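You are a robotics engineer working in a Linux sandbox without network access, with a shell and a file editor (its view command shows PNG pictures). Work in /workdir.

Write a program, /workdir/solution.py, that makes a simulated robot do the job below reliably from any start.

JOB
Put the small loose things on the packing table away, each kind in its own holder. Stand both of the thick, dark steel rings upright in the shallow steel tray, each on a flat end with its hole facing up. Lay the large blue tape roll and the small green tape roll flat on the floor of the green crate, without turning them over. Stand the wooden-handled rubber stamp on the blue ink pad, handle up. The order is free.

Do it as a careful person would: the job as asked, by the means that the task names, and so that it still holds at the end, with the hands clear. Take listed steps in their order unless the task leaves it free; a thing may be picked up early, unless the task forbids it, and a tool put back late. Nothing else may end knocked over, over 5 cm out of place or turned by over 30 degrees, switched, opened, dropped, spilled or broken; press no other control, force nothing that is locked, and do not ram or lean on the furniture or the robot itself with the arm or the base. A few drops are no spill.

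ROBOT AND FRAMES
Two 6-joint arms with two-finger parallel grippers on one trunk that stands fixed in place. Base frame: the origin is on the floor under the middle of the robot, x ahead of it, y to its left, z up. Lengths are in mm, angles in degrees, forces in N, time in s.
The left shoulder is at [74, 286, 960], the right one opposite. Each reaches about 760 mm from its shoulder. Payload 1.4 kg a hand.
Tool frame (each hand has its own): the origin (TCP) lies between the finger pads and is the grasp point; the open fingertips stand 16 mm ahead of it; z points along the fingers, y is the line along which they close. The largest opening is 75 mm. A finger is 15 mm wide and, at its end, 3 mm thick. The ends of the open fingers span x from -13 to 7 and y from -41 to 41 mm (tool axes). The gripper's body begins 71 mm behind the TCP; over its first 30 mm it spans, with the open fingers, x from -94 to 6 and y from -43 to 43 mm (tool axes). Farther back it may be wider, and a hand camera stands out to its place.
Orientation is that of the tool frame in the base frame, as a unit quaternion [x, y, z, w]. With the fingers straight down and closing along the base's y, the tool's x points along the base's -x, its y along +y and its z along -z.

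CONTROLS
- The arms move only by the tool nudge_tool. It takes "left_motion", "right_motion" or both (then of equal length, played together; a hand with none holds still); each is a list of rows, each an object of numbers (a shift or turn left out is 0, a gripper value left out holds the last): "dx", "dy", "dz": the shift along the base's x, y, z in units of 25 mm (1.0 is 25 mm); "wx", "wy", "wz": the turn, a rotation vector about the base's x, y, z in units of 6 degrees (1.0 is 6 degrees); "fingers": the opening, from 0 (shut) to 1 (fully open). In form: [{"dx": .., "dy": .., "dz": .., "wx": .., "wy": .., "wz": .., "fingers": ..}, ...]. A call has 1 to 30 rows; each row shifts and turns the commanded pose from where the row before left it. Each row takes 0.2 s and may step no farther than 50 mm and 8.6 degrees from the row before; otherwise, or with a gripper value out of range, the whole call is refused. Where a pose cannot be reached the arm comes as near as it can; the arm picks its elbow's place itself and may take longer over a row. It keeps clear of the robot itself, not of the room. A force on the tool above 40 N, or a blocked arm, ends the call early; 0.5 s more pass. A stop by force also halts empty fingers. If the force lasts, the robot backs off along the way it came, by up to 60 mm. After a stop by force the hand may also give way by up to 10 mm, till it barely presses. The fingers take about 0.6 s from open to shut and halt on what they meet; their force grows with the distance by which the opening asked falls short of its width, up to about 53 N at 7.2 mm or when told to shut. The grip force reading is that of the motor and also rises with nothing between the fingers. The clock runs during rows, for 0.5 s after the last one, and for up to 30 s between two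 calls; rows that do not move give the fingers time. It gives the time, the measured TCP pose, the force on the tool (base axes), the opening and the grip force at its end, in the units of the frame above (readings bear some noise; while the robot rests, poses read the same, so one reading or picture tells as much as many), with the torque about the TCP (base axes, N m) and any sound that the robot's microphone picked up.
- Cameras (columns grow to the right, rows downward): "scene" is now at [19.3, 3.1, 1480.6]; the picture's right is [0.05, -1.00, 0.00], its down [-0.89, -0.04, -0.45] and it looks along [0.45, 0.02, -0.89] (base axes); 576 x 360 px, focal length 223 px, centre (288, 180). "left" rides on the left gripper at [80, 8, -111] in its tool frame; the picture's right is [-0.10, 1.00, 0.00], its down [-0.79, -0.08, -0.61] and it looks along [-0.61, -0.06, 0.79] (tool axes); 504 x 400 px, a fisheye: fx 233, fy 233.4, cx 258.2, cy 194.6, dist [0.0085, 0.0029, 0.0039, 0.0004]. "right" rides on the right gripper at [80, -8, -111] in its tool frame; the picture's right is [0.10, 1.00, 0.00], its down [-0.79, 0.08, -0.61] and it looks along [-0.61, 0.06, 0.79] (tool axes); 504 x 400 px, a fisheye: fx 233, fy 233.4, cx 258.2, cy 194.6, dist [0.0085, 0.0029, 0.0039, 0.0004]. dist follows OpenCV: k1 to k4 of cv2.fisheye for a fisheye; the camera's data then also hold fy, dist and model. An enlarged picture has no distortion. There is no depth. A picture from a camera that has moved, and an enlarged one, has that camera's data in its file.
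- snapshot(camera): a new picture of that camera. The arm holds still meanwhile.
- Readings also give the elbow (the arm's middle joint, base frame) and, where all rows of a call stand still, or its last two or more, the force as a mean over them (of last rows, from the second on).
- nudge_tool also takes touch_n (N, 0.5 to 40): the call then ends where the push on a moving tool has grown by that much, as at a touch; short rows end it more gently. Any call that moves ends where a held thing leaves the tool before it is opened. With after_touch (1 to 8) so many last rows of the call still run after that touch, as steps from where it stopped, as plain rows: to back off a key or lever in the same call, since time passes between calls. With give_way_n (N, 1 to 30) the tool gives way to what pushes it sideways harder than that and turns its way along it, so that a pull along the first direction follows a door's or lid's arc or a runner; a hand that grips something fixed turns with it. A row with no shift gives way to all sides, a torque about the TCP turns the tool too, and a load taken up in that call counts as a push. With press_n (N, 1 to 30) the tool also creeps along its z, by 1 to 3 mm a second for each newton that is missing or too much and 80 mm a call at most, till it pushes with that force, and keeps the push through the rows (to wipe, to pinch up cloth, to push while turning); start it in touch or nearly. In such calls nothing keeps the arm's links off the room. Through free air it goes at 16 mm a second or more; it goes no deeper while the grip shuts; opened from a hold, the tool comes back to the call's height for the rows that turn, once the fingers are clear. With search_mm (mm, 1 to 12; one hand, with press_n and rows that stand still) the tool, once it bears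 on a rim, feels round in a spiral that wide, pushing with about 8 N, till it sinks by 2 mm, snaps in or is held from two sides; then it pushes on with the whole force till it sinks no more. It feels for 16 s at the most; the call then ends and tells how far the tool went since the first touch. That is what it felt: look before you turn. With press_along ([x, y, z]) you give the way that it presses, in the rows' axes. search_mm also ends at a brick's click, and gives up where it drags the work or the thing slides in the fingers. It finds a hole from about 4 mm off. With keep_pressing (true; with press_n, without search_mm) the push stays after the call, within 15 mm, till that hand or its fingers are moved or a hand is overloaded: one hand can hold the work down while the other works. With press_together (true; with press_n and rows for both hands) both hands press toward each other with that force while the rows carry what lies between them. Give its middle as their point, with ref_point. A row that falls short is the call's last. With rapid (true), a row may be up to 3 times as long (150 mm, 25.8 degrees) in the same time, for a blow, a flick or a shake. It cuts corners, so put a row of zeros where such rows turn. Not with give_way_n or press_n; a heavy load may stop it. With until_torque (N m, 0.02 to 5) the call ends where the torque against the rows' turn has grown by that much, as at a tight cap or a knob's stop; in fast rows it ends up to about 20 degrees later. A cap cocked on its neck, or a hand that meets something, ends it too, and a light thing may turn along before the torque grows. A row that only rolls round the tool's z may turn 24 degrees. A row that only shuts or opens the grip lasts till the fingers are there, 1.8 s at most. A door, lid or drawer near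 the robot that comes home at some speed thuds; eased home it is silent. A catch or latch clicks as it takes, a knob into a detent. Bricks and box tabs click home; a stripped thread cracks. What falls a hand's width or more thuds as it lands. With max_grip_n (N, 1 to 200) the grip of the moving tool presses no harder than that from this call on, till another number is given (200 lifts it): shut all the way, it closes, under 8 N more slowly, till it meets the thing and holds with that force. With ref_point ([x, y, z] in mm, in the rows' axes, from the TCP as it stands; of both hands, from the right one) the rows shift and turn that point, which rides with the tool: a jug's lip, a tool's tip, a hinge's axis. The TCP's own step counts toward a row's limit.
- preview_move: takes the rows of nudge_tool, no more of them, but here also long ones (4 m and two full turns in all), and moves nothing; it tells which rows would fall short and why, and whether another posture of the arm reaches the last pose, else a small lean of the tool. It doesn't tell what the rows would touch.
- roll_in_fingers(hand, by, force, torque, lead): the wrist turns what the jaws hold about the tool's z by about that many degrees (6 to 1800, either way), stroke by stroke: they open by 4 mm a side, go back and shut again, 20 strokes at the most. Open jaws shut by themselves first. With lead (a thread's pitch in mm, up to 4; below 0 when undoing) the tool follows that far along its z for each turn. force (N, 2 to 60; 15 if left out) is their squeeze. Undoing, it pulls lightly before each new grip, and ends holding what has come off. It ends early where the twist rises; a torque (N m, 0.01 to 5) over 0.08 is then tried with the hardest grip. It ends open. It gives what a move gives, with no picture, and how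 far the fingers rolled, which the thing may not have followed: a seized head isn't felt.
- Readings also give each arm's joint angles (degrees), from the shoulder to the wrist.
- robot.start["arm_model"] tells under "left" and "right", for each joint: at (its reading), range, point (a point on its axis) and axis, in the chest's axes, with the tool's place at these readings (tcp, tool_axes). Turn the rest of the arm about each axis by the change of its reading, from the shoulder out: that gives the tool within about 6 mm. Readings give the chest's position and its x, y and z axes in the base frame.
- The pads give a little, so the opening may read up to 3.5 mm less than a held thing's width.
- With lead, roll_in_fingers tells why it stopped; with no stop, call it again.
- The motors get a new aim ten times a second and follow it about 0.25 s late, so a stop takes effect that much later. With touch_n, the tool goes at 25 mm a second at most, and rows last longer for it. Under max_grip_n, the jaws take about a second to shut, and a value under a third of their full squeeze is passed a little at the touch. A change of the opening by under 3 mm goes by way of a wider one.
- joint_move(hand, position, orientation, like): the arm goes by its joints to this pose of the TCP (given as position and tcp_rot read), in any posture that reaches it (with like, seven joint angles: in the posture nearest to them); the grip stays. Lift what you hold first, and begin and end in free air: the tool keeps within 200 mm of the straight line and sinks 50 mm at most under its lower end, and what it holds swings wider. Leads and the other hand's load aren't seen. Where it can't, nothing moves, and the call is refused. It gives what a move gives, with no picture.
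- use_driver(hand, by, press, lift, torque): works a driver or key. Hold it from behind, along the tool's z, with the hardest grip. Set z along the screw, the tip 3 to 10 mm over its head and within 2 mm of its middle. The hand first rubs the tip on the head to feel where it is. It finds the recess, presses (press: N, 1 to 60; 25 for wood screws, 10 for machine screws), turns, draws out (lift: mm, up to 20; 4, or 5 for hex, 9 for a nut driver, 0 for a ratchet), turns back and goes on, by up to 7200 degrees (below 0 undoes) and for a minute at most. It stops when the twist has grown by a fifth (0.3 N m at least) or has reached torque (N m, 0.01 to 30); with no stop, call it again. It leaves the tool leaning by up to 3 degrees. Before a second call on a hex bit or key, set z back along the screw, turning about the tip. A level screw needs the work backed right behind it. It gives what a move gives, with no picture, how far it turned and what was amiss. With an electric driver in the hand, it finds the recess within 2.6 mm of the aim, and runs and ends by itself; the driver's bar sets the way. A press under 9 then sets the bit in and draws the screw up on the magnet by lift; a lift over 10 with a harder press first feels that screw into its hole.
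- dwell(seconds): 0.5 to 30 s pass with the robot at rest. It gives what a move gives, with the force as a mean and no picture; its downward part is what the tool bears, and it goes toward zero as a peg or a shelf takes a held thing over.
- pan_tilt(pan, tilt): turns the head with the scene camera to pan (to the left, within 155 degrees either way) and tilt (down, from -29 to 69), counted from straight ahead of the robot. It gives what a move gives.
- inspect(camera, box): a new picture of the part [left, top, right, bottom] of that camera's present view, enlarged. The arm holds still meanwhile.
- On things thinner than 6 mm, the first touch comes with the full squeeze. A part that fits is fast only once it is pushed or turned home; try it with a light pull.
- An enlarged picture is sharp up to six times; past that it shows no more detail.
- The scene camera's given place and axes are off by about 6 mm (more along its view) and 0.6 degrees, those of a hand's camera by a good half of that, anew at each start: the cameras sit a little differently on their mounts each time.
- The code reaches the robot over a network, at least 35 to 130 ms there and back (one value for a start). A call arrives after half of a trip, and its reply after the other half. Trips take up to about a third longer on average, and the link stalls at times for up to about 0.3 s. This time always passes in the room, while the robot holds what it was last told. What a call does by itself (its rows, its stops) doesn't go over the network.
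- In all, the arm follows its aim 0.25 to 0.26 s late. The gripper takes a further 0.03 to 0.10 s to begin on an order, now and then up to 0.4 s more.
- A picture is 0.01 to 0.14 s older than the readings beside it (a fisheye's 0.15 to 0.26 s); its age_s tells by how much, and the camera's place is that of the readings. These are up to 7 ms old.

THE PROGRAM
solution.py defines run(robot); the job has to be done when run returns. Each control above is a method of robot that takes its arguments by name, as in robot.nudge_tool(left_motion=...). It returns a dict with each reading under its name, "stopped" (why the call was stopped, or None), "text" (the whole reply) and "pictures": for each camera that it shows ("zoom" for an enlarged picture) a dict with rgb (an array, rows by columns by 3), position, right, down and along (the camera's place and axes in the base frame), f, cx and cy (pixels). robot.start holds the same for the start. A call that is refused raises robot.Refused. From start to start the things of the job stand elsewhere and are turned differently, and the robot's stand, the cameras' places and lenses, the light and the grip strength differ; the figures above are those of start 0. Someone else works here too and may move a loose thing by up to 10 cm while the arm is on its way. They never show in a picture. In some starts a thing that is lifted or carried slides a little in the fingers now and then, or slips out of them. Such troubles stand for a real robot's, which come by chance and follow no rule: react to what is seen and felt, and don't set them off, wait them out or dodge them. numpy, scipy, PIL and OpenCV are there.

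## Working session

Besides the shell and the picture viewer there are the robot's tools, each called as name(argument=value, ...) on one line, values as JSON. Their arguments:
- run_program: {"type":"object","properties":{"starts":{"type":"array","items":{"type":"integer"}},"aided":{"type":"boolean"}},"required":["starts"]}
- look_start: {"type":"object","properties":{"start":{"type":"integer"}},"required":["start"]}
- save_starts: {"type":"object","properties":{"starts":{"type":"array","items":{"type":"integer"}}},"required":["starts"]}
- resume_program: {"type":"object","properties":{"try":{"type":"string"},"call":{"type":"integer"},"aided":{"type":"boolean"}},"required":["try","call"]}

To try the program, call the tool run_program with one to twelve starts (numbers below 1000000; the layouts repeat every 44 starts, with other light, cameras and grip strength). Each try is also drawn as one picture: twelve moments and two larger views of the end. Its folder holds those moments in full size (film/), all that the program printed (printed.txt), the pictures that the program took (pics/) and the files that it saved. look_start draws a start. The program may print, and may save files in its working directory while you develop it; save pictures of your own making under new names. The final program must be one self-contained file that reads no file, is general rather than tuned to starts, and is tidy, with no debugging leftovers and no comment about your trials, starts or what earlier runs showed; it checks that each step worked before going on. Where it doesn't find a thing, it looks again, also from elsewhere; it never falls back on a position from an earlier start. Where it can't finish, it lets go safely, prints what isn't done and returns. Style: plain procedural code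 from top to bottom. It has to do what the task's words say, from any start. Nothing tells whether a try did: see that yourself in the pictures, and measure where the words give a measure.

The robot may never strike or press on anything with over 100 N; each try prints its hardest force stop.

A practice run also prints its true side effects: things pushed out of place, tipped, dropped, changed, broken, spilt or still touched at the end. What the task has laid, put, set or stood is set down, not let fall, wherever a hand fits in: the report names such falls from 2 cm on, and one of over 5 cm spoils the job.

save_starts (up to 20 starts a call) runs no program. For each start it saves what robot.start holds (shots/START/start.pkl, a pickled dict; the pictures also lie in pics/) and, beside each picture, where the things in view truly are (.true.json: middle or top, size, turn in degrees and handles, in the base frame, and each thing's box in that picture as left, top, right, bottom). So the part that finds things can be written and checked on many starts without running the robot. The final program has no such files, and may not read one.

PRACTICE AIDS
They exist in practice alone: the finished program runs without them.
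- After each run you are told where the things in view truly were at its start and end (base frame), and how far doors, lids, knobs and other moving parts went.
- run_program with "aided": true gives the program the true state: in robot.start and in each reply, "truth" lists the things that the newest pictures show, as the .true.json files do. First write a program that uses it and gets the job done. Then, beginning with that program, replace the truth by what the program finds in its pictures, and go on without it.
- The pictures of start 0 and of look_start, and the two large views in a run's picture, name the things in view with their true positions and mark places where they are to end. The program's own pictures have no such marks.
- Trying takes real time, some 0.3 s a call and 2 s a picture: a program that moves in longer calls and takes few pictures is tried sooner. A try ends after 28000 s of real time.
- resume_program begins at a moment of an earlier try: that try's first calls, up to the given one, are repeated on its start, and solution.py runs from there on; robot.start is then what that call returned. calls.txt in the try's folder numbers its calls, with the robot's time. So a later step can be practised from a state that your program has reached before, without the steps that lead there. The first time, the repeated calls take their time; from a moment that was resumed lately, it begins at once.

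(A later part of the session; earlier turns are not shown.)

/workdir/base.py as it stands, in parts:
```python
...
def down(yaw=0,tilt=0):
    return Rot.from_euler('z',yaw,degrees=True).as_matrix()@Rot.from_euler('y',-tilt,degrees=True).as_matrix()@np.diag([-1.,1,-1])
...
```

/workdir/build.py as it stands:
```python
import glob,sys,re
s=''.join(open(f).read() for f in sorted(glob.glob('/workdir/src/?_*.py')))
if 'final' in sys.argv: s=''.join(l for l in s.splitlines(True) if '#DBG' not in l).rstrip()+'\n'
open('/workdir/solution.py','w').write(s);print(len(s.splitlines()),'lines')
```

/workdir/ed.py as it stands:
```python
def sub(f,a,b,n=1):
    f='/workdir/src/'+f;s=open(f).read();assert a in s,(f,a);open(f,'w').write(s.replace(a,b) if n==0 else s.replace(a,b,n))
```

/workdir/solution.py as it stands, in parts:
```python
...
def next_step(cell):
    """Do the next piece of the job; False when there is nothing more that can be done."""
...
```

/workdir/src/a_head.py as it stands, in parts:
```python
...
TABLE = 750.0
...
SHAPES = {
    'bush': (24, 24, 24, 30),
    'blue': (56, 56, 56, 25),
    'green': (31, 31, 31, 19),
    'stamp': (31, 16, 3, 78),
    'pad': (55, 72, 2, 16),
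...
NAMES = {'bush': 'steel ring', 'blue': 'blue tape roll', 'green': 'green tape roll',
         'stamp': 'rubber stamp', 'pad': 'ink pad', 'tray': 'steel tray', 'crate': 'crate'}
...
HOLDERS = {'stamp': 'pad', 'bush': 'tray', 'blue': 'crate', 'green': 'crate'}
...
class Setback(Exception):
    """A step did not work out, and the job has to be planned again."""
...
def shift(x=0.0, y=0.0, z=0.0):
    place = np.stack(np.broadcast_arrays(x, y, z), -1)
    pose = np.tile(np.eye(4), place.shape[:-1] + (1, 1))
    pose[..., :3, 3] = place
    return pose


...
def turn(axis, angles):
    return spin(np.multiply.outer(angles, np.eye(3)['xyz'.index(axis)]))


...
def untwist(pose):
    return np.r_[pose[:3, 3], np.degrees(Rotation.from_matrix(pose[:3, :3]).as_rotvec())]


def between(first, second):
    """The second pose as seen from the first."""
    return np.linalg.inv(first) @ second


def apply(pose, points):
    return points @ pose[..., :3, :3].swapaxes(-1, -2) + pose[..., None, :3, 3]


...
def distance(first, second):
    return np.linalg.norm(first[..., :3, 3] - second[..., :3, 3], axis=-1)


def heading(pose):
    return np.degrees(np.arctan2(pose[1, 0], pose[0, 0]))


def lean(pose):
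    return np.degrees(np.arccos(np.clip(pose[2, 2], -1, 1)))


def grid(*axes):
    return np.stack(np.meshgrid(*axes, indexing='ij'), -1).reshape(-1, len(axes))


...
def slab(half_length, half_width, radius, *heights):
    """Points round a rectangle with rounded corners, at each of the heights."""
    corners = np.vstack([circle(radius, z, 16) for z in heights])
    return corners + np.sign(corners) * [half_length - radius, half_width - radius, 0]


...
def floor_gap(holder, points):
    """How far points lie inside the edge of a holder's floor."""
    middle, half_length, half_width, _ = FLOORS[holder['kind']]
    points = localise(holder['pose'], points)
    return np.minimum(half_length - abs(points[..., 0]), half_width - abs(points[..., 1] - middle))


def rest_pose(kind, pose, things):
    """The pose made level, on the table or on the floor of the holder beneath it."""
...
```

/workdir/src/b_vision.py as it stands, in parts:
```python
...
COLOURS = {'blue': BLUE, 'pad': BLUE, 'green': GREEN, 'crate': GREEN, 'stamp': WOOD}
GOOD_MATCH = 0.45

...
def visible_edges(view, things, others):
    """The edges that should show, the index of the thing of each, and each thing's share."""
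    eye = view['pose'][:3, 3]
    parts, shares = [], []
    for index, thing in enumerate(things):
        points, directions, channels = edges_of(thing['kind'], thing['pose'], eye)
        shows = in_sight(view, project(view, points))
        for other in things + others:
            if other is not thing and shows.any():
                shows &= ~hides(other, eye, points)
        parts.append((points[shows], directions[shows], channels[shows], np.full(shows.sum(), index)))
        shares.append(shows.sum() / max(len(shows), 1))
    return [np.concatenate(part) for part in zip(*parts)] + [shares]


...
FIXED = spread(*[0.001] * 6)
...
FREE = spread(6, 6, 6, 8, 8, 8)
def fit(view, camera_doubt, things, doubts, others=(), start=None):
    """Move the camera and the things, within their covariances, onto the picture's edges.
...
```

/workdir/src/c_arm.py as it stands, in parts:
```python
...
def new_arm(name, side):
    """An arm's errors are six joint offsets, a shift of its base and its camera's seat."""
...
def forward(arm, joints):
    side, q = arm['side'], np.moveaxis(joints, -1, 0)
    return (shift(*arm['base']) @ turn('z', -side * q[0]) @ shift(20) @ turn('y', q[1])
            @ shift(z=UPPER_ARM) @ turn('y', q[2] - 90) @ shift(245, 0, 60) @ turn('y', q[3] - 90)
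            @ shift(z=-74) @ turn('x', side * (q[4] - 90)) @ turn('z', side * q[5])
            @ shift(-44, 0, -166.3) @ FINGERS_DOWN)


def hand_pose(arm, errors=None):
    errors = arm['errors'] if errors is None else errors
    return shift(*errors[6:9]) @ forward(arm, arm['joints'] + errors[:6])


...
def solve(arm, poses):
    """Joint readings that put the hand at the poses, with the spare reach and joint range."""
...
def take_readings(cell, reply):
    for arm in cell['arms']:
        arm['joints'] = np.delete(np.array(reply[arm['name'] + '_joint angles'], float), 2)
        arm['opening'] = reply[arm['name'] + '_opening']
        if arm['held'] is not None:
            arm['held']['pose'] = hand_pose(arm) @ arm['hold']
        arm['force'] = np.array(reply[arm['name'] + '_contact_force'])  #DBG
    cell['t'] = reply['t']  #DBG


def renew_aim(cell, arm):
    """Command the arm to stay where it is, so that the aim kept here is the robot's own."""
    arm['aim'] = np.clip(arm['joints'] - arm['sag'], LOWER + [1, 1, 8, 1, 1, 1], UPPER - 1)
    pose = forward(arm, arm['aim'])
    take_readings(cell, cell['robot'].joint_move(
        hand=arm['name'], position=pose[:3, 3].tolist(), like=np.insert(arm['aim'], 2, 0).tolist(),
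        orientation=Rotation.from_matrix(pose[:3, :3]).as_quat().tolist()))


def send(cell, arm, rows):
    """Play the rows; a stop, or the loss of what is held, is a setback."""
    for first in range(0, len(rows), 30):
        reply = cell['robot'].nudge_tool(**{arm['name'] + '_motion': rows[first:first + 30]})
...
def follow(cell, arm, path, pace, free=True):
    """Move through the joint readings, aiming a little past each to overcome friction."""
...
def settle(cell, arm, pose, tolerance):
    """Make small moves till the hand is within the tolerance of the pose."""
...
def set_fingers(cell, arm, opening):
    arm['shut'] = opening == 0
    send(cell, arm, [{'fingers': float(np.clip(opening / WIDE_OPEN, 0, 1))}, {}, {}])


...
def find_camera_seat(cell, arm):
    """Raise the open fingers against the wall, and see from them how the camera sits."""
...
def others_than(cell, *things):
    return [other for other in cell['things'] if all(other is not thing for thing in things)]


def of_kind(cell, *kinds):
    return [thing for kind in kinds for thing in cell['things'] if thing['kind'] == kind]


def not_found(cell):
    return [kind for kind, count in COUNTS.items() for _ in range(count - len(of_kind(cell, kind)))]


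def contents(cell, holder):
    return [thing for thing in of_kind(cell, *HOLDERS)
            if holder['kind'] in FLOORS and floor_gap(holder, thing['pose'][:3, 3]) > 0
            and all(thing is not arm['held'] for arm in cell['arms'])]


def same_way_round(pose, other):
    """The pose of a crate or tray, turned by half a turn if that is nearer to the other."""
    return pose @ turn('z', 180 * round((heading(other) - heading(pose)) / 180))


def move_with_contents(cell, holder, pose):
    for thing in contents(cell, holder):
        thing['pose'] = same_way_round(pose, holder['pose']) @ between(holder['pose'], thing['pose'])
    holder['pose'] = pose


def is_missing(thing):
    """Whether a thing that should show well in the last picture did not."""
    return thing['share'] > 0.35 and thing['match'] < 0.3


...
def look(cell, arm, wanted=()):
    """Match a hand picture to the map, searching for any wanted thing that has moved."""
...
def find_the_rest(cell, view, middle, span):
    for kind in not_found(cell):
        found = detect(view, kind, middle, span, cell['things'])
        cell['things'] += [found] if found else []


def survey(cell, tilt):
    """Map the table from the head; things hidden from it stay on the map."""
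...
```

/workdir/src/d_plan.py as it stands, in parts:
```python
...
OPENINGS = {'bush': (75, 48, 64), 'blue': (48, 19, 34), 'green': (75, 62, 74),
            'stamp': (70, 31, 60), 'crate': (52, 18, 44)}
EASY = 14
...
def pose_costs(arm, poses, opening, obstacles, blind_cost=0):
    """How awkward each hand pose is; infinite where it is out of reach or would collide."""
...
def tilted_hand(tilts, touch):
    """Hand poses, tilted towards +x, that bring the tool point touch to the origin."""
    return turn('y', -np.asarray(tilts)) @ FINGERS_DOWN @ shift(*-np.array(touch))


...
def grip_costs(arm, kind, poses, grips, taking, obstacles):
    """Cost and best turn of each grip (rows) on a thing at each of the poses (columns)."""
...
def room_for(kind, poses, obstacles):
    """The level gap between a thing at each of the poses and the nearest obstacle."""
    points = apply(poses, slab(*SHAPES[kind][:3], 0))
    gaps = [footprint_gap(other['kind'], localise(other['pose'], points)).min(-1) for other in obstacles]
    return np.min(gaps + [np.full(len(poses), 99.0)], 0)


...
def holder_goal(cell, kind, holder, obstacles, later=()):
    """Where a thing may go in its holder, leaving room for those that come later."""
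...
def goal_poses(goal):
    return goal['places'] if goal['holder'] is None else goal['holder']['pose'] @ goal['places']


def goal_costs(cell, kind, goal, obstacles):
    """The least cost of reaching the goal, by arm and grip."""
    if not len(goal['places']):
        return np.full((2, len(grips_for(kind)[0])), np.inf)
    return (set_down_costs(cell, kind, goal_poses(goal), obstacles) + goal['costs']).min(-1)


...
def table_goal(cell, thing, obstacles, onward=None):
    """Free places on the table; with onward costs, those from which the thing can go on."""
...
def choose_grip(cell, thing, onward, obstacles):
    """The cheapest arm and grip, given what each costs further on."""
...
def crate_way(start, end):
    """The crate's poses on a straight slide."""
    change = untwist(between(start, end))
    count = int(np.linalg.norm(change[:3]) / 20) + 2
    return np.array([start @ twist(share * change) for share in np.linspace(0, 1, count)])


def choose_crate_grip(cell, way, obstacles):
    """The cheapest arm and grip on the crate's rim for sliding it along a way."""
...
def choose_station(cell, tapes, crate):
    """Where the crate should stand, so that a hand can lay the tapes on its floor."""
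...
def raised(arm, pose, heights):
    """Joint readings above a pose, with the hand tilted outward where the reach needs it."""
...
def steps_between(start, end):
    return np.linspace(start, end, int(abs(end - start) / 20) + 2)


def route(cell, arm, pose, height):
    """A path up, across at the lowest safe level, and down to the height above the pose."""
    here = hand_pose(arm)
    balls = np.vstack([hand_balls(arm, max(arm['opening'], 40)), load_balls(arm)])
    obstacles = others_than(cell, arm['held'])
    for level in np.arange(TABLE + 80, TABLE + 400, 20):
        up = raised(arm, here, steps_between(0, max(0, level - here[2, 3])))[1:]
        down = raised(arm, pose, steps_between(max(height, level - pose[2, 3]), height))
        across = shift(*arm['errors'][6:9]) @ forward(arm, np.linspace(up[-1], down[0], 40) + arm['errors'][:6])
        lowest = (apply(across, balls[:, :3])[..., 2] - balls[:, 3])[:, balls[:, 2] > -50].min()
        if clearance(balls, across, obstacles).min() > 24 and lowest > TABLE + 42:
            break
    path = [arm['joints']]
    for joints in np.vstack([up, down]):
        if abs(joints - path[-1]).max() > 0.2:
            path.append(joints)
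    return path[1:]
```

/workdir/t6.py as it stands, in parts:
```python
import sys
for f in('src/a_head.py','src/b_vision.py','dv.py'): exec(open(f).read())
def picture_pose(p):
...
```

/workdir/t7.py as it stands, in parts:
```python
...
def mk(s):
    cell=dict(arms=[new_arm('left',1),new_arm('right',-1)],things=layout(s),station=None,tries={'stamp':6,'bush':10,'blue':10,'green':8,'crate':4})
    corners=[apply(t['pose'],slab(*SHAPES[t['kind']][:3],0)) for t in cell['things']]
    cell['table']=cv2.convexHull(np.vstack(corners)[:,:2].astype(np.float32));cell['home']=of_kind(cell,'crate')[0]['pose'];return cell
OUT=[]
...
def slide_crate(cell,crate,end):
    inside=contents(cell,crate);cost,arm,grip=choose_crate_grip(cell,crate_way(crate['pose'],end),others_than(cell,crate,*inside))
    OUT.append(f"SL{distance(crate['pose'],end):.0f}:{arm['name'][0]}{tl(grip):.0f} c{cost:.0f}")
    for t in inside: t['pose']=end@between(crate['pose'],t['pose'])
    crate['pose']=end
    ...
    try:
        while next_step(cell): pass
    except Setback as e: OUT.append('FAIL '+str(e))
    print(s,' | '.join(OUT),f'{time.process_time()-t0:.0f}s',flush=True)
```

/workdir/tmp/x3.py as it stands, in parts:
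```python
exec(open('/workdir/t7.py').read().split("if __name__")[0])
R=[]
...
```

```bash
cd /workdir && cat > src/e_job.py <<'E'
# ---------------------------------------------------------------- picking and placing

def park(cell, arm):
    """Take the arm to its own side, out of the head's view and the other arm's way."""
    if not arm['parked']:
        pose = shift(180, 600 * arm['side'], 1000) @ turn('z', 68 * arm['side'])
        follow(cell, arm, route(cell, arm, pose @ tilted_hand(10, (0, 0, 0)), 0), 35)
        arm['parked'] = True


def travel(cell, arm, pose, height):
    for other in cell['arms']:
        if other is not arm:
            park(cell, other)
    follow(cell, arm, route(cell, arm, pose, height), 25 if arm['held'] else 32)


def rise(cell, arm, height):
    follow(cell, arm, raised(arm, hand_pose(arm), steps_between(0, height)[1:]), 14)


def descend(cell, arm, pose, height, free=True):
    """Line up over the pose at the present height, and go straight down to the given one."""
    heights = steps_between(hand_pose(arm)[2, 3] - pose[2, 3], height)
    follow(cell, arm, raised(arm, pose, heights), 12 if height > 0 else 7, free)


def hover_pose(arm, pose, height):
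    joints = raised(arm, pose, [height])[0]
    return shift(*arm['errors'][6:9]) @ forward(arm, joints + arm['errors'][:6])


def forget(cell, thing, reason):
    """Take a thing off the map, so that it is searched for again."""
    cell['things'] = others_than(cell, thing)
    return Setback('the %s %s' % (NAMES[thing['kind']], reason))


def check_in_place(cell, arm, thing):
    """Look at a thing; it is a setback if it is not where the plan has it."""
    planned = thing['pose']
    look(cell, arm, [thing])
    if is_missing(thing):
        raise forget(cell, thing, 'is not to be seen')
    if distance(planned, thing['pose']) > 18:
        raise Setback('the %s has been moved' % NAMES[thing['kind']])


def grasp(cell, arm, thing, grip):
    """Close the fingers on a thing, looking again on the way down."""
    opening, width, _ = OPENINGS[thing['kind']]
    log(cell, 'GRASP', thing['kind'], arm['name'], (thing['pose'] @ grip)[:3, 3], solve(arm, thing['pose'] @ grip))  #DBG
    if abs(arm['opening'] - opening) > 3:
        set_fingers(cell, arm, opening)
    travel(cell, arm, thing['pose'] @ grip, 85)
    check_in_place(cell, arm, thing)
    low = {'bush': 36, 'blue': 32, 'green': 26}.get(thing['kind'], 42)
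    descend(cell, arm, thing['pose'] @ grip, low)
    check_in_place(cell, arm, thing)
    settle(cell, arm, hover_pose(arm, thing['pose'] @ grip, low), 1.8)
    descend(cell, arm, thing['pose'] @ grip, 0, free=False)
    log(cell, 'down', untwist(between(thing['pose'] @ grip, hand_pose(arm))), arm['force'])  #DBG
    check_in_place(cell, arm, thing)
    error = (hand_pose(arm) - thing['pose'] @ grip)[:3, 3]
    log(cell, 'error', error)  #DBG
    if error[2] > 9 or np.linalg.norm(error) > 15:
        raise Setback('the fingers did not get round the %s' % NAMES[thing['kind']])
    settle(cell, arm, thing['pose'] @ grip, 3)
    set_fingers(cell, arm, 0)
    log(cell, 'width', arm['opening'])  #DBG
    if not width - 7 < arm['opening'] < width + 6:
        raise Setback('the fingers did not close on the %s' % NAMES[thing['kind']])


def pick_up(cell, arm, thing, grip):
    grasp(cell, arm, thing, grip)
    hold = between(hand_pose(arm), thing['pose'])
    hold[1, 3] = np.linalg.inv(grip)[1, 3]
    arm['held'], arm['hold'] = thing, hold
    rise(cell, arm, 50)


def has_slipped(arm):
    return arm['opening'] < OPENINGS[arm['held']['kind']][1] - 10


def check_hold(cell, arm, wanted):
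    """Look at the held thing and at what lies below, and note how it sits in the fingers."""
    thing = arm['held']
    view = look(cell, arm, wanted)
    if has_slipped(arm):
        raise Setback('the %s has slipped out' % NAMES[thing['kind']])
    fitted, = fit(view, FIXED, [thing], [FREE], others_than(cell, thing))[2]
    log(cell, 'hold', arm['opening'], round(fitted['share'], 2), round(fitted['match'], 2), untwist(between(thing['pose'], fitted['pose'])), 'lean', round(lean(fitted['pose']), 1), [(round(t['share'], 2), round(t['match'], 2)) for t in wanted])  #DBG
    if fitted['match'] > 0.6 and fitted['share'] > 0.3:
        thing['pose'] = fitted['pose']
        arm['hold'] = between(hand_pose(arm), fitted['pose'])


def choose_place(cell, arm, goal):
    """The best of the goal's places for the held thing as it sits in the fingers."""
    thing = arm['held']
    costs, turns = grip_costs(arm, thing['kind'], goal_poses(goal), [np.linalg.inv(arm['hold'])],
                              False, others_than(cell, thing))
    costs = costs[0] + goal['costs']
    if np.isinf(costs).all():
        raise Setback('no way to set the %s down there' % NAMES[thing['kind']])
    log(cell, 'place', goal['places'][costs.argmin()][:3, 3], costs.min(), goal['costs'][costs.argmin()])  #DBG
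    return dict(goal, places=goal['places'][costs.argmin()] @ turns[0, costs.argmin()])


def release_pose(cell, arm, place, grip):
    """The hand pose that brings the held thing to the place, after any slide in the fingers."""
    thing, planned, level = arm['held'], place @ grip, place @ np.linalg.inv(arm['hold'])
    cost = pose_costs(arm, level[None], OPENINGS[thing['kind']][2], others_than(cell, thing))[0]
    if lean(planned @ arm['hold']) > 5 and np.isfinite(cost):
        log(cell, 'levelled', lean(planned @ arm['hold']), cost)  #DBG
        return level
    return shift(*(place - planned @ arm['hold'])[:3, 3]) @ planned


def set_down(cell, arm, goal):
    """Carry the held thing to the goal, press it lightly onto the floor there, and let go."""
    thing, holder = arm['held'], goal['holder']
    wanted = [holder] if holder else []
    high, low = (150, 30) if holder and holder['kind'] == 'crate' else (60, 25)
    for _ in range(3):
        place, grip = choose_place(cell, arm, goal), np.linalg.inv(arm['hold'])
        planned = goal_poses(place)
        travel(cell, arm, planned @ grip, high)
        check_hold(cell, arm, wanted)
        if holder and is_missing(holder):
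            raise forget(cell, holder, 'is not to be seen')
        if distance(planned, goal_poses(place)) < 18:
            break
    target = release_pose(cell, arm, goal_poses(place), grip)
    settle(cell, arm, hover_pose(arm, target, high), 3)
    descend(cell, arm, target, low)
    check_hold(cell, arm, wanted)
    target = release_pose(cell, arm, goal_poses(place), grip)
    settle(cell, arm, hover_pose(arm, target, low), 2.5)
    descend(cell, arm, target, -5, free=False)
    log(cell, 'pressed', (hand_pose(arm) - target)[:3, 3], arm['force'], solve(arm, target))  #DBG
    if hand_pose(arm)[2, 3] > target[2, 3] + 12:
        raise Setback('the %s did not get down' % NAMES[thing['kind']])
    let_go(cell, arm)
    rise(cell, arm, 70)
    view = look(cell, arm, [thing])
    log(cell, 'set', thing['kind'], between(goal_poses(place), thing['pose'])[:3, 3], thing['share'], thing['match'])  #DBG
    f, = fit(view, FIXED, [thing], [FREE], others_than(cell, thing))[2]; log(cell, 'flat', lean(f['pose']), (f['pose'] - thing['pose'])[2, 3], f['match'])  #DBG
    if is_missing(thing):
        raise forget(cell, thing, 'did not stay where it was set down')


def let_go(cell, arm):
    thing, arm['held'], arm['sag'] = arm['held'], None, np.zeros(6)
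    thing['pose'] = rest_pose(thing['kind'], thing['pose'], cell['things'])
    set_fingers(cell, arm, OPENINGS[thing['kind']][2])


def carry(cell, thing, goal, onward):
    cost, arm, grip = choose_grip(cell, thing, onward, others_than(cell, thing))
    log(cell, 'CARRY', thing['kind'], goal['holder'] and goal['holder']['kind'], cost)  #DBG
    if np.isinf(cost):
        raise Setback('no way to move the %s' % NAMES[thing['kind']])
    pick_up(cell, arm, thing, grip)
    set_down(cell, arm, goal)


def stage(cell, thing, onward, obstacles):
    """Move a thing to a place on the table from which it can go on to its holder."""
    thing['staged'] = thing.get('staged', 0) + 1
    goal = table_goal(cell, thing, obstacles, onward)
    carry(cell, thing, goal, goal_costs(cell, thing['kind'], goal, others_than(cell, thing)))


def put_away(cell, thing, holder, later):
    obstacles = others_than(cell, thing)
    goal = holder_goal(cell, thing['kind'], holder, obstacles, later)
    onward = goal_costs(cell, thing['kind'], goal, obstacles)
    if np.isinf(onward.min()):
        raise Setback('no place for the %s is in reach' % NAMES[thing['kind']])
    bearable = onward.min() + EASY + 10 * thing.get('staged', 0)
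    if choose_grip(cell, thing, onward, obstacles)[0] > bearable:
        stage(cell, thing, onward, obstacles)
    else:
        carry(cell, thing, goal, onward)


def slide_crate(cell, crate, end):
    """Take the crate by its rim and slide it over the table."""
    cost, arm, grip = choose_crate_grip(cell, crate_way(crate['pose'], end),
                                        others_than(cell, crate, *contents(cell, crate)))
    log(cell, 'SLIDE', crate['pose'][:2, 3], heading(crate['pose']), end[:2, 3], cost, grip[:3, 3])  #DBG
    if np.isinf(cost):
        raise Setback('no way to slide the crate')
    grasp(cell, arm, crate, grip)
    cell.setdefault('home', crate['pose'])
    grip = between(crate['pose'], hand_pose(arm))
    try:
        follow(cell, arm, solve(arm, crate_way(crate['pose'], end)[1:] @ grip)[0], 10, free=False)
    finally:
        move_with_contents(cell, crate, rest_pose('crate', hand_pose(arm) @ np.linalg.inv(grip), []))
    log(cell, 'slid', arm['opening'], untwist(between(end @ grip, hand_pose(arm))), arm['force'])  #DBG
    set_fingers(cell, arm, OPENINGS['crate'][2])
    rise(cell, arm, 85)
    look(cell, arm, [crate])
    log(cell, 'crate', untwist(between(end, crate['pose'])))  #DBG


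# ---------------------------------------------------------------- taking stock

def empty_hand(cell, arm):
    """Set down what is still held, on a free spot if that works, and lift the hand clear."""
    thing = arm['held']
    if thing is not None and has_slipped(arm):
        arm['held'], arm['sag'], cell['things'] = None, np.zeros(6), others_than(cell, thing)
    renew_aim(cell, arm)
    if arm['held'] is not None:
        thing['troubles'] = thing.get('troubles', 0) + 1
        if thing['troubles'] % 3:
            set_down(cell, arm, table_goal(cell, thing, others_than(cell, thing)))
        else:
            drop = (rest_pose(thing['kind'], thing['pose'], cell['things']) - thing['pose'])[2, 3]
            descend(cell, arm, shift(z=drop) @ hand_pose(arm), -5, free=False)
            let_go(cell, arm)
    if arm['shut']:
        set_fingers(cell, arm, arm['opening'] + 25)
    if hand_pose(arm)[2, 3] < TABLE + 170:
        rise(cell, arm, 60)


def search_by_hand(cell):
    """Look down into the crate and over the table with the hand cameras."""
    spots = [crate['pose'][:3, 3] for crate in of_kind(cell, 'crate')]
    for spot in spots + list(grid((420, 700), (330, 0, -330), [TABLE])):
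        if not_found(cell):
            arm = cell['arms'][int(spot[1] < 0)]
            x, y, _ = spot - arm['base']
            far = np.clip(np.hypot(x, y) - 80, 280, 560)
            pose = (shift(*arm['base'][:2], TABLE + 220) @ turn('z', np.degrees(np.arctan2(y, x)))
                    @ shift(far) @ tilted_hand(max(0, far - 400) / 4.5, (0, 0, 0)))
            travel(cell, arm, pose, 0)
            find_the_rest(cell, look(cell, arm), spot, (200, 200))


def take_stock(cell):
    """Free the hands and bring the map up to date, looking further for what is not found."""
    for arm in cell['arms']:
        if not arm['parked']:
            empty_hand(cell, arm)
            park(cell, arm)
    for tilt in (55, 49, 63):
        if tilt == 55 or not_found(cell):
            survey(cell, tilt)
    if cell['searches'] > 0 and not_found(cell):
        cell['searches'] -= 1
        search_by_hand(cell)
    cell['station'], cell['upset'] = None, False


# ---------------------------------------------------------------- the job

def is_put_away(cell, thing):
    kind = thing['kind']
    points = apply(thing['pose'], slab(*SHAPES[kind][:3], 0))
    return any(floor_gap(holder, points).min() > -4 for holder in of_kind(cell, HOLDERS[kind]))


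def still_out(cell, *kinds):
    return [thing for thing in of_kind(cell, *kinds) if not is_put_away(cell, thing)]


def astray_crates(cell):
    """The crate, if it has been slid and is not back where it stood."""
    return [crate for crate in of_kind(cell, 'crate') if 'home' in cell
            and (abs(untwist(between(same_way_round(cell['home'], crate['pose']), crate['pose'])))
                 > [18, 18, 99, 99, 99, 10]).any()]


def unfinished(cell):
    return (['%s not found' % NAMES[kind] for kind in not_found(cell)]
            + ['%s not put away' % NAMES[thing['kind']] for thing in still_out(cell, *HOLDERS)]
            + ['crate not back in its place' for _ in astray_crates(cell)])


def get_ready(cell):
    for arm in sorted(cell['arms'], key=lambda arm: arm['joints'][0]):
        renew_aim(cell, arm)
        find_camera_seat(cell, arm)
        park(cell, arm)


def bring_crate_near(cell, tapes, crate):
    """Clear the crate's way or slide it within reach; False when it stands well already."""
    if cell['station'] is None:
        cell['station'] = choose_station(cell, tapes, crate)
    if distance(crate['pose'], cell['station']) < 15:
        return False
    way = [dict(crate, pose=pose) for pose in crate_way(crate['pose'], cell['station'])]
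    for index, tape in enumerate(tapes):
        obstacles, later = others_than(cell, crate, tape) + way[-1:], tapes[:index] + tapes[index + 1:]
        goal = holder_goal(cell, tape['kind'], way[-1], obstacles, later)
        onward = goal_costs(cell, tape['kind'], goal, obstacles)
        awkward = choose_grip(cell, tape, onward, obstacles)[0] > onward.min() + EASY
        if room_for(tape['kind'], tape['pose'][None], way) < 12 or (awkward and 'staged' not in tape):
            stage(cell, tape, onward, obstacles + way[:-1:3])
            return True
    end, cell['station'] = cell['station'], None
    slide_crate(cell, crate, end)
    return True


def fill_holder(cell, kind):
    """Do the next step towards filling a holder; False when none is left."""
    things = still_out(cell, *[other for other in HOLDERS if HOLDERS[other] == kind])
    if not things or not of_kind(cell, kind):
        return False
    holder, = of_kind(cell, kind)
    if kind != 'crate' or not bring_crate_near(cell, things, holder):
        put_away(cell, things[0], holder, things[1:])
    return True


def return_crate(cell):
    for crate in astray_crates(cell):
        slide_crate(cell, crate, same_way_round(cell['home'], crate['pose']))
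    return bool(astray_crates(cell))


def persist(cell, step, *arguments):
    """Repeat a step while there is more of it to do, taking stock after each setback."""
    setbacks = 0
    for _ in range(14):
        try:
            if cell['upset'] and step is not take_stock:
                take_stock(cell)
            if not step(cell, *arguments):
                return
        except (Setback, cell['robot'].Refused) as setback:
            log(cell, 'SETBACK', setback); print('Setback:', setback)  #DBG
            cell['upset'], cell['trouble'], setbacks = True, setback, setbacks + 1
            if setbacks == 5:
                return


def run(robot):
    cell = {'robot': robot, 'arms': [new_arm('left', 1), new_arm('right', -1)], 'things': [],
            'head_error': np.eye(4), 'station': None, 'searches': 3, 'upset': False, 'trouble': None}
    cell['log'], cell['moves'] = [], []  #DBG
    try: job(cell)  #DBG
    finally: pickle.dump(cell['log'], open('log.pkl', 'wb')); pickle.dump(cell['moves'], open('moves.pkl', 'wb'))  #DBG
def job(cell):  #DBG
    robot = cell['robot']  #DBG
    take_readings(cell, robot.start)
    persist(cell, get_ready)
    persist(cell, take_stock)
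    outlines = [apply(thing['pose'], slab(*SHAPES[thing['kind']][:3], 0)) for thing in cell['things']]
    for _ in range(3):
        if outlines and unfinished(cell):
            cell['table'] = cv2.convexHull(np.vstack(outlines)[:, :2].astype(np.float32))
            for holder in ('pad', 'tray', 'crate'):
                persist(cell, fill_holder, holder)
            persist(cell, return_crate)
            persist(cell, take_stock)
    if unfinished(cell):
        print('Not done: %s. Last trouble: %s.' % (', '.join(unfinished(cell)), cell['trouble']))
    else:
        print('Everything is put away.')
def log(cell, *words):  #DBG
    open('trace.txt', 'a').write(' '.join(str(round(w, 2) if isinstance(w, float) else w) for w in (cell.get('t', 0), *words)) + '\n')  #DBG
def record(cell, arm, picture):  #DBG
    import copy  #DBG
    cell['log'].append(copy.deepcopy(dict(arm=arm, picture=picture, things=cell['things'], head_error=cell['head_error'])))  #DBG
def overlay(cell, view):  #DBG
    import copy  #DBG
    cell['log'][-1].update(copy.deepcopy(dict(after=cell['things'], pose=view['pose'], blind=view['blind'])))  #DBG
E
python3 - <<'E'
from ed import sub
s=open('/workdir/src/b_vision.py').read()
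s=s[:s.rindex('GOOD_MATCH = 0.45')]
open('/workdir/src/b_vision.py','w').write(s)
sub('b_vision.py',"    parts, shares = [], []\n","    parts, shares = [(np.zeros((0, 3)), np.zeros((0, 3)), np.zeros(0, int), np.zeros(0, int))], []\n")
sub('c_arm.py','''    take_readings(cell, cell['robot'].joint_move(
        hand=arm['name'], position=pose[:3, 3].tolist(), like=np.insert(arm['aim'], 2, 0).tolist(),
        orientation=Rotation.from_matrix(pose[:3, :3]).as_quat().tolist()))
''','''    try:
        take_readings(cell, cell['robot'].joint_move(
            hand=arm['name'], position=pose[:3, 3].tolist(), like=np.insert(arm['aim'], 2, 0).tolist(),
            orientation=Rotation.from_matrix(pose[:3, :3]).as_quat().tolist()))
    except cell['robot'].Refused:
        log(cell, 'REFUSED renew')  #DBG
        arm['aim'] = arm['joints']
''')
sub('d_plan.py',"lowest > TABLE + 42:","lowest > TABLE + (100 if not_found(cell) else 42):")
sub('c_arm.py',"""    if arm['held'] is not None:
        arm['held']['pose'] = hand_pose(arm) @ arm['hold']
    log(cell, 'look'""","""    if arm['held'] is not None:
        arm['held']['pose'] = hand_pose(arm) @ arm['hold']
    log(cell, 'look'""")
s=open('/workdir/t7.py').read()
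s=s.replace("station=None,tries={'stamp':6,'bush':10,'blue':10,'green':8,'crate':4})","station=None)").replace(";cell['home']=of_kind(cell,'crate')[0]['pose']","")
s=s.replace("inside=contents(cell,crate);cost","cell.setdefault('home',crate['pose']);inside=contents(cell,crate);cost")
s=s.replace("        while next_step(cell): pass\n","        for h in ('pad','tray','crate'):\n            n=0\n            while fill_holder(cell,h) and n<12: n+=1\n        return_crate(cell)\n")
open('/workdir/t7.py','w').write(s)
E
python3 build.py; nproc; (for r in "[20,4,14]" "[9,16,33]" "[0,19,30]"; do OMP_NUM_THREADS=1 python3 t7.py "$r" & done; wait)
```

```text
1503 lines
2
0 st:l-45 p0 g40 r33 | bu:r-30 p0 g22 r26 | bu:r-45 p1 g15 r20 | [inf] | bl>T:r-15 p0 g40 r166 | gr>T:r-15 p0 g40 r68 | SL120:r-30 c2 | [4] | bl:r10 p0 g18 r36 | gr:r5 p1 g21 r19 | SL120:r-30 c2 8s
9 st:l-55 p2 g40 r29 | bu:r-25 p0 g25 r23 | bu:r-35 p0 g15 r15 | [13] | bl>T:r15 p0 g27 r70 | gr>T:l-15 p0 g40 r193 | SL90:r-30 c3 | [4] | bl:r10 p0 g18 r12 | gr:r-35 p0 g22 r36 | SL90:r-30 c3 8s
20 st:l-65 p3 g31 r13 | bu:r-40 p0 g23 r19 | bu:r-45 p1 g11 r24 | [inf] | bl>T:r-15 p0 g34 r142 | gr>T:l-15 p0 g40 r153 | SL180:r-50 c5 | [4] | bl:r10 p1 g18 r47 | gr:r10 p6 g22 r10 | SL180:r-50 c5 8s
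16 st:l-45 p1 g40 r25 | bu:r-35 p0 g24 r27 | bu:r-40 p1 g11 r23 | [inf] | bl>T:r-15 p0 g26 r137 | SL150:r-40 c3 | [4] | bl:r10 p0 g18 r36 | gr:l-5 p1 g16 r14 | SL150:r-40 c3 8s
19 st:l-35 p0 g40 r29 | bu:r-25 p0 g22 r24 | bu:r-40 p0 g19 r25 | [40] | bl>T:r-15 p0 g40 r200 | gr>T:l15 p0 g30 r30 | SL120:r-40 c4 | [4] | bl:r15 p0 g22 r23 | gr:l-40 p0 g13 r18 | SL120:r-40 c4 9s
4 st:l-65 p4 g31 r13 | bu:r-40 p0 g23 r39 | bu:r-45 p0 g11 r50 | [inf] | bl>T:r-15 p0 g40 r108 | SL210:r-40 c5 | [5] | bl:r5 p0 g14 r21 | gr:r-25 p0 g22 r28 | SL210:r-40 c5 9s
33 st:l-40 p0 g40 r39 | bu:r-40 p0 g23 r22 | bu:r-45 p1 g11 r22 | [inf] | bl>T:r-15 p0 g33 r79 | SL240:r-50 c6 | [5] | bl:r5 p0 g14 r20 | gr:l-35 p0 g14 r27 | SL240:r-50 c6 9s
14 st:l-62 p1 g39 r22 | bu:r-40 p0 g23 r27 | bu:r-45 p0 g11 r15 | [inf] | bl>T:r-15 p0 g40 r108 | SL210:r-50 c6 | [6] | bl:r-45 p0 g16 r50 | gr>T:r-45 p1 g25 r232 | gr:r0 p0 g20 r32 | SL210:r-50 c6 8s
30 st:l-35 p0 g40 r36 | bu:r-30 p0 g22 r28 | bu:r-45 p1 g18 r27 | [inf] | bl>T:r-15 p0 g40 r136 | SL180:r-40 c5 | [4] | bl:r10 p0 g18 r24 | gr:l-10 p0 g13 r14 | SL180:r-40 c5 9s
```

```bash
cd /workdir && python3 - <<'E'
from ed import sub
sub('e_job.py',"            raise forget(cell, holder, 'is not to be seen')\n","            raise Setback('the %s is not to be seen' % NAMES[holder['kind']])\n")
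E
python3 build.py
cat > chk.py <<'E'
import sys,glob,re
for f in sorted(sum([glob.glob(f'/workdir/runs/{a}*/trace.txt') for a in sys.argv[1:]],[])):
    L=[l.strip()[:170] for l in open(f) if re.search('SETBACK|TEXT|REFUSED|relocate|levelled',l)]
    if L: print(f.split('/')[-2]);print('\n'.join('   '+l for l in L[:12]))
E
```

```text
1503 lines
```

run_program(starts=[19,20,22,23,24,25,26,27,28,29,30,31])

```text
start 19: the program ran to its end; ended at 383 s after 197 calls; force stops 0; side effects: none; picture: runs/018_start19/film.png
truly, at the start (base frame, mm): steel bush middle [455.0, -425.0, 765.0], turned 54.0 degrees; steel bush middle [467.0, -175.0, 765.0], turned 171.0 degrees; masking tape middle [376.0, -55.0, 762.0], turned 67.0 degrees; insulating tape middle [392.0, 102.0, 759.0], turned -57.0 degrees; rubber stamp middle [447.0, 227.0, 789.0], turned -97.0 degrees; bright green crate middle [641.0, -50.0, 815.0], turned -90.0 degrees; ink pad middle [628.0, 266.0, 758.0], turned 63.0 degrees
truly, at the end (base frame, mm): steel bush middle [636.0, -297.0, 769.0], turned 51.0 degrees; steel tray top [678.0, -310.0, 753.0], turned 163.0 degrees; steel bush middle [714.0, -321.0, 769.0], turned 134.0 degrees; masking tape middle [638.0, 5.0, 771.0], turned -19.0 degrees; bright green crate top [636.0, -46.0, 759.0], turned -89.0 degrees; insulating tape middle [642.0, -120.0, 768.0], turned -110.0 degrees; rubber stamp middle [665.0, 248.0, 803.0], turned -117.0 degrees; ink pad top [661.0, 250.0, 764.0], turned 63.0 degrees
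Everything is put away.

start 20: the program ran to its end; ended at 380 s after 200 calls; force stops 0; side effects: none; picture: runs/018_start20/film.png
truly, at the start (base frame, mm): steel bush middle [505.0, -340.0, 765.0], turned 77.0 degrees; steel tray top [717.0, -373.0, 753.0], turned 94.0 degrees; steel bush middle [374.0, -197.0, 765.0], turned 51.0 degrees; masking tape middle [489.0, 28.0, 762.0], turned -86.0 degrees; bright green crate top [726.0, -132.0, 759.0], turned 175.0 degrees; insulating tape middle [377.0, 20.0, 759.0], turned -178.0 degrees; rubber stamp middle [478.0, 266.0, 789.0], turned -93.0 degrees; ink pad top [787.0, 260.0, 764.0], turned 135.0 degrees
truly, at the end (base frame, mm): steel bush middle [705.0, -347.0, 769.0], turned 91.0 degrees; steel tray top [717.0, -373.0, 753.0], turned 94.0 degrees; steel bush middle [711.0, -421.0, 769.0], turned -14.0 degrees; masking tape middle [756.0, -130.0, 771.0], turned -91.0 degrees; bright green crate top [720.0, -128.0, 759.0], turned 177.0 degrees; insulating tape middle [654.0, -122.0, 768.0], turned 140.0 degrees; rubber stamp middle [787.0, 259.0, 803.0], turned -45.0 degrees; ink pad top [787.0, 260.0, 764.0], turned 135.0 degrees
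Everything is put away.

start 22: the program ran to its end; ended at 237 s after 129 calls; force stops 0; side effects: none; picture: runs/018_start22/film.png
truly, at the start (base frame, mm): steel bush middle [298.0, -387.0, 765.0], turned -58.0 degrees; steel tray top [487.0, -431.0, 753.0], turned -13.0 degrees; steel bush middle [309.0, -307.0, 765.0], turned 175.0 degrees; masking tape middle [284.0, -182.0, 762.0], turned 97.0 degrees; insulating tape middle [289.0, 10.0, 759.0], turned 118.0 degrees; rubber stamp middle [292.0, 192.0, 789.0], turned 97.0 degrees; ink pad top [575.0, 125.0, 764.0], turned 45.0 degrees; steel tray middle [487.0, -431.0, 762.0], turned -13.0 degrees; bright green crate middle [588.0, -154.0, 815.0], turned 105.0 degrees; ink pad middle [549.0, 151.0, 758.0], turned 45.0 degrees
truly, at the end (base frame, mm): steel bush middle [533.0, -442.0, 769.0], turned -49.0 degrees; steel tray top [487.0, -431.0, 753.0], turned -13.0 degrees; steel bush middle [442.0, -422.0, 769.0], turned 121.0 degrees; masking tape middle [628.0, -215.0, 771.0], turned 171.0 degrees; bright green crate top [588.0, -154.0, 759.0], turned 105.0 degrees; insulating tape middle [574.0, -86.0, 768.0], turned 153.0 degrees; rubber stamp middle [579.0, 124.0, 803.0], turned 46.0 degrees; ink pad top [575.0, 125.0, 764.0], turned 45.0 degrees; steel tray middle [487.0, -431.0, 762.0], turned -13.0 degrees
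Everything is put away.

start 23: the program ran to its end; ended at 236 s after 125 calls; force stops 0; side effects: none; picture: runs/018_start23/film.png
truly, at the start (base frame, mm): steel bush middle [365.0, -263.0, 765.0], turned 57.0 degrees; steel tray top [635.0, -246.0, 753.0], turned 37.0 degrees; steel bush middle [347.0, -94.0, 765.0], turned 127.0 degrees; masking tape middle [372.0, 67.0, 762.0], turned 28.0 degrees; insulating tape middle [357.0, 220.0, 759.0], turned -38.0 degrees; rubber stamp middle [408.0, 314.0, 789.0], turned -39.0 degrees; ink pad top [597.0, 350.0, 764.0], turned 107.0 degrees; bright green crate middle [570.0, 82.0, 815.0], turned -90.0 degrees; ink pad middle [562.0, 339.0, 758.0], turned 107.0 degrees
truly, at the end (base frame, mm): steel bush middle [608.0, -267.0, 769.0], turned 84.0 degrees; steel tray top [635.0, -246.0, 753.0], turned 37.0 degrees; steel bush middle [665.0, -227.0, 769.0], turned 134.0 degrees; masking tape middle [555.0, 146.0, 771.0], turned 57.0 degrees; bright green crate top [570.0, 82.0, 759.0], turned -90.0 degrees; insulating tape middle [575.0, 35.0, 768.0], turned -67.0 degrees; rubber stamp middle [601.0, 348.0, 803.0], turned -72.0 degrees; ink pad top [597.0, 350.0, 764.0], turned 107.0 degrees
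Everything is put away.

start 24: the program ran to its end; ended at 244 s after 123 calls; force stops 0; side effects: none; picture: runs/018_start24/film.png
truly, at the start (base frame, mm): steel bush middle [445.0, -128.0, 765.0], turned -54.0 degrees; steel tray top [601.0, -180.0, 753.0], turned -82.0 degrees; steel bush middle [323.0, -119.0, 765.0], turned -95.0 degrees; masking tape middle [334.0, 114.0, 762.0], turned -5.0 degrees; bright green crate top [594.0, 53.0, 759.0], turned 1.0 degrees; insulating tape middle [335.0, 256.0, 759.0], turned -62.0 degrees; rubber stamp middle [307.0, 418.0, 789.0], turned 104.0 degrees; ink pad top [641.0, 315.0, 764.0], turned -161.0 degrees; bright green crate middle [594.0, 53.0, 815.0], turned 1.0 degrees; steel tray middle [601.0, -180.0, 762.0], turned -82.0 degrees; ink pad middle [652.0, 281.0, 758.0], turned -161.0 degrees
truly, at the end (base frame, mm): steel bush middle [618.0, -224.0, 769.0], turned -155.0 degrees; steel tray top [601.0, -180.0, 753.0], turned -82.0 degrees; steel bush middle [585.0, -150.0, 769.0], turned -95.0 degrees; masking tape middle [535.0, 32.0, 771.0], turned 9.0 degrees; bright green crate top [594.0, 53.0, 759.0], turned 1.0 degrees; insulating tape middle [645.0, 50.0, 768.0], turned 6.0 degrees; rubber stamp middle [647.0, 313.0, 803.0], turned 20.0 degrees; ink pad top [641.0, 315.0, 764.0], turned -161.0 degrees
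Everything is put away.

start 25: the program ran to its end; ended at 363 s after 185 calls; force stops 0; side effects: none; picture: runs/018_start25/film.png
truly, at the start (base frame, mm): steel bush middle [380.0, -310.0, 765.0], turned 71.0 degrees; steel bush middle [392.0, -93.0, 765.0], turned -74.0 degrees; masking tape middle [406.0, 69.0, 762.0], turned -100.0 degrees; bright green crate top [694.0, 53.0, 759.0], turned -180.0 degrees; insulating tape middle [444.0, 222.0, 759.0], turned 46.0 degrees; rubber stamp middle [383.0, 347.0, 789.0], turned 61.0 degrees; ink pad top [669.0, 366.0, 764.0], turned -178.0 degrees
truly, at the end (base frame, mm): steel bush middle [626.0, -201.0, 769.0], turned 96.0 degrees; steel tray top [665.0, -181.0, 753.0], turned 29.0 degrees; steel bush middle [695.0, -166.0, 769.0], turned -77.0 degrees; masking tape middle [730.0, 50.0, 771.0], turned 149.0 degrees; bright green crate top [693.0, 47.0, 759.0], turned 179.0 degrees; insulating tape middle [609.0, 46.0, 768.0], turned 6.0 degrees; rubber stamp middle [681.0, 368.0, 803.0], turned 2.0 degrees; ink pad top [669.0, 366.0, 764.0], turned -178.0 degrees
Everything is put away.

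start 26: the program ran to its end; ended at 336 s after 179 calls; force stops 0; side effects: none; picture: runs/018_start26/film.png
truly, at the start (base frame, mm): steel bush middle [460.0, -388.0, 765.0], turned 146.0 degrees; steel tray top [609.0, -266.0, 753.0], turned 178.0 degrees; steel bush middle [349.0, -288.0, 765.0], turned -110.0 degrees; masking tape middle [431.0, -97.0, 762.0], turned -79.0 degrees; insulating tape middle [352.0, 46.0, 759.0], turned 60.0 degrees; rubber stamp middle [434.0, 143.0, 789.0], turned 27.0 degrees; ink pad top [537.0, 332.0, 764.0], turned 148.0 degrees; steel tray middle [609.0, -266.0, 762.0], turned 178.0 degrees; ink pad middle [518.0, 301.0, 758.0], turned 148.0 degrees; bright green crate middle [682.0, 3.0, 815.0], turned 169.0 degrees
truly, at the end (base frame, mm): steel bush middle [563.0, -265.0, 769.0], turned 156.0 degrees; steel tray top [609.0, -266.0, 753.0], turned 178.0 degrees; steel bush middle [644.0, -266.0, 769.0], turned -69.0 degrees; masking tape middle [716.0, -5.0, 771.0], turned 38.0 degrees; bright green crate top [683.0, 4.0, 759.0], turned 169.0 degrees; rubber stamp middle [540.0, 331.0, 803.0], turned -32.0 degrees; ink pad top [537.0, 332.0, 764.0], turned 148.0 degrees
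Everything is put away.

start 27: the program ran to its end; ended at 278 s after 156 calls; force stops 0; side effects: none; picture: runs/018_start27/film.png
truly, at the start (base frame, mm): steel bush middle [295.0, -380.0, 765.0], turned 179.0 degrees; steel tray top [452.0, -373.0, 753.0], turned 95.0 degrees; steel bush middle [329.0, -297.0, 765.0], turned -122.0 degrees; masking tape middle [314.0, -150.0, 762.0], turned -99.0 degrees; insulating tape middle [352.0, -6.0, 759.0], turned -10.0 degrees; rubber stamp middle [303.0, 191.0, 789.0], turned -114.0 degrees; ink pad top [465.0, 299.0, 764.0], turned -172.0 degrees; steel tray middle [452.0, -373.0, 762.0], turned 95.0 degrees; ink pad middle [470.0, 263.0, 758.0], turned -172.0 degrees; bright green crate middle [655.0, -66.0, 815.0], turned -111.0 degrees
truly, at the end (base frame, mm): steel bush middle [457.0, -424.0, 769.0], turned 117.0 degrees; steel tray top [452.0, -373.0, 753.0], turned 95.0 degrees; steel bush middle [471.0, -342.0, 769.0], turned -118.0 degrees; masking tape middle [664.0, -38.0, 771.0], turned 114.0 degrees; insulating tape middle [622.0, -150.0, 768.0], turned 8.0 degrees; rubber stamp middle [467.0, 299.0, 803.0], turned -172.0 degrees; ink pad top [465.0, 299.0, 764.0], turned -172.0 degrees; steel tray middle [452.0, -373.0, 762.0], turned 95.0 degrees
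Everything is put away.

start 28: the program ran to its end; ended at 341 s after 177 calls; force stops 0; side effects: none; picture: runs/018_start28/film.png
truly, at the start (base frame, mm): steel bush middle [371.0, -323.0, 765.0], turned -150.0 degrees; steel tray top [552.0, -239.0, 753.0], turned -64.0 degrees; steel bush middle [363.0, -159.0, 765.0], turned -169.0 degrees; masking tape middle [368.0, 41.0, 762.0], turned -107.0 degrees; insulating tape middle [392.0, 208.0, 759.0], turned -86.0 degrees; rubber stamp middle [397.0, 293.0, 789.0], turned -85.0 degrees; steel tray middle [552.0, -239.0, 762.0], turned -64.0 degrees; bright green crate middle [570.0, 69.0, 815.0], turned -90.0 degrees; ink pad middle [563.0, 322.0, 758.0], turned 104.0 degrees
truly, at the end (base frame, mm): steel bush middle [552.0, -205.0, 769.0], turned -140.0 degrees; steel tray top [552.0, -239.0, 753.0], turned -64.0 degrees; steel bush middle [573.0, -279.0, 769.0], turned 95.0 degrees; masking tape middle [554.0, 4.0, 771.0], turned -127.0 degrees; bright green crate top [568.0, 70.0, 759.0], turned -90.0 degrees; insulating tape middle [571.0, 139.0, 768.0], turned 170.0 degrees; rubber stamp middle [601.0, 330.0, 803.0], turned -76.0 degrees; ink pad top [598.0, 330.0, 764.0], turned 104.0 degrees
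Setback: stopped in row 9 (left hand): the held thing left the tool; the commanded pose is now the measured one
Setback: the green tape roll has been moved
Everything is put away.

start 29: the program ran to its end; ended at 340 s after 177 calls; force stops 0; side effects: none; picture: runs/018_start29/film.png
truly, at the start (base frame, mm): steel bush middle [338.0, -393.0, 765.0], turned 81.0 degrees; steel tray top [480.0, -372.0, 753.0], turned 180.0 degrees; steel bush middle [326.0, -299.0, 765.0], turned 30.0 degrees; masking tape middle [352.0, -140.0, 762.0], turned 180.0 degrees; bright green crate top [595.0, -176.0, 759.0], turned 174.0 degrees; insulating tape middle [282.0, -18.0, 759.0], turned -134.0 degrees; rubber stamp middle [334.0, 138.0, 789.0], turned -31.0 degrees; ink pad top [534.0, 224.0, 764.0], turned 28.0 degrees; steel tray middle [480.0, -372.0, 762.0], turned 180.0 degrees; bright green crate middle [595.0, -176.0, 815.0], turned 174.0 degrees; ink pad middle [517.0, 256.0, 758.0], turned 28.0 degrees
truly, at the end (base frame, mm): steel bush middle [435.0, -372.0, 769.0], turned 92.0 degrees; steel tray top [480.0, -372.0, 753.0], turned 180.0 degrees; steel bush middle [532.0, -373.0, 769.0], turned 30.0 degrees; masking tape middle [666.0, -167.0, 771.0], turned 128.0 degrees; bright green crate top [595.0, -176.0, 759.0], turned 174.0 degrees; rubber stamp middle [539.0, 225.0, 803.0], turned 28.0 degrees; ink pad top [534.0, 224.0, 764.0], turned 28.0 degrees
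Setback: the blue tape roll did not get down
Setback: the blue tape roll did not get down
Setback: the blue tape roll did not get down
Setback: the blue tape roll is not to be seen
Everything is put away.

start 30: the program ran to its end; ended at 378 s after 191 calls; force stops 0; side effects: none; picture: runs/018_start30/film.png
truly, at the start (base frame, mm): steel bush middle [503.0, -350.0, 765.0], turned 171.0 degrees; steel tray top [691.0, -332.0, 753.0], turned 17.0 degrees; steel bush middle [374.0, -98.0, 765.0], turned -88.0 degrees; masking tape middle [396.0, 5.0, 762.0], turned -6.0 degrees; bright green crate top [727.0, -46.0, 759.0], turned 178.0 degrees; insulating tape middle [409.0, 162.0, 759.0], turned 110.0 degrees; rubber stamp middle [431.0, 364.0, 789.0], turned 139.0 degrees; ink pad top [652.0, 236.0, 764.0], turned -65.0 degrees; steel tray middle [691.0, -332.0, 762.0], turned 17.0 degrees; bright green crate middle [727.0, -46.0, 815.0], turned 178.0 degrees
truly, at the end (base frame, mm): steel bush middle [651.0, -345.0, 769.0], turned -162.0 degrees; steel tray top [691.0, -332.0, 753.0], turned 17.0 degrees; steel bush middle [725.0, -323.0, 769.0], turned -121.0 degrees; masking tape middle [758.0, -36.0, 771.0], turned 109.0 degrees; bright green crate top [723.0, -38.0, 759.0], turned 179.0 degrees; rubber stamp middle [657.0, 235.0, 803.0], turned 115.0 degrees; ink pad top [652.0, 236.0, 764.0], turned -65.0 degrees
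Setback: the blue tape roll has been moved
Everything is put away.

start 31: the program ran to its end; ended at 355 s after 175 calls; force stops 0; side effects: none; picture: runs/018_start31/film.png
truly, at the start (base frame, mm): steel bush middle [376.0, -403.0, 765.0], turned 39.0 degrees; steel tray top [527.0, -269.0, 753.0], turned -74.0 degrees; steel bush middle [366.0, -120.0, 765.0], turned -180.0 degrees; masking tape middle [352.0, 28.0, 762.0], turned 180.0 degrees; bright green crate top [622.0, -15.0, 759.0], turned -6.0 degrees; insulating tape middle [280.0, 163.0, 759.0], turned 161.0 degrees; rubber stamp middle [350.0, 266.0, 789.0], turned -94.0 degrees; ink pad top [606.0, 279.0, 764.0], turned 39.0 degrees; steel tray middle [527.0, -269.0, 762.0], turned -74.0 degrees; bright green crate middle [622.0, -15.0, 815.0], turned -6.0 degrees; ink pad middle [583.0, 308.0, 758.0], turned 39.0 degrees
truly, at the end (base frame, mm): steel bush middle [539.0, -233.0, 769.0], turned 65.0 degrees; steel tray top [527.0, -269.0, 753.0], turned -74.0 degrees; steel bush middle [538.0, -314.0, 769.0], turned 76.0 degrees; masking tape middle [655.0, -21.0, 771.0], turned 66.0 degrees; bright green crate top [620.0, -16.0, 759.0], turned -6.0 degrees; insulating tape middle [531.0, -8.0, 768.0], turned -155.0 degrees; rubber stamp middle [614.0, 280.0, 803.0], turned -141.0 degrees; ink pad top [606.0, 279.0, 764.0], turned 39.0 degrees
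Everything is put away.
```

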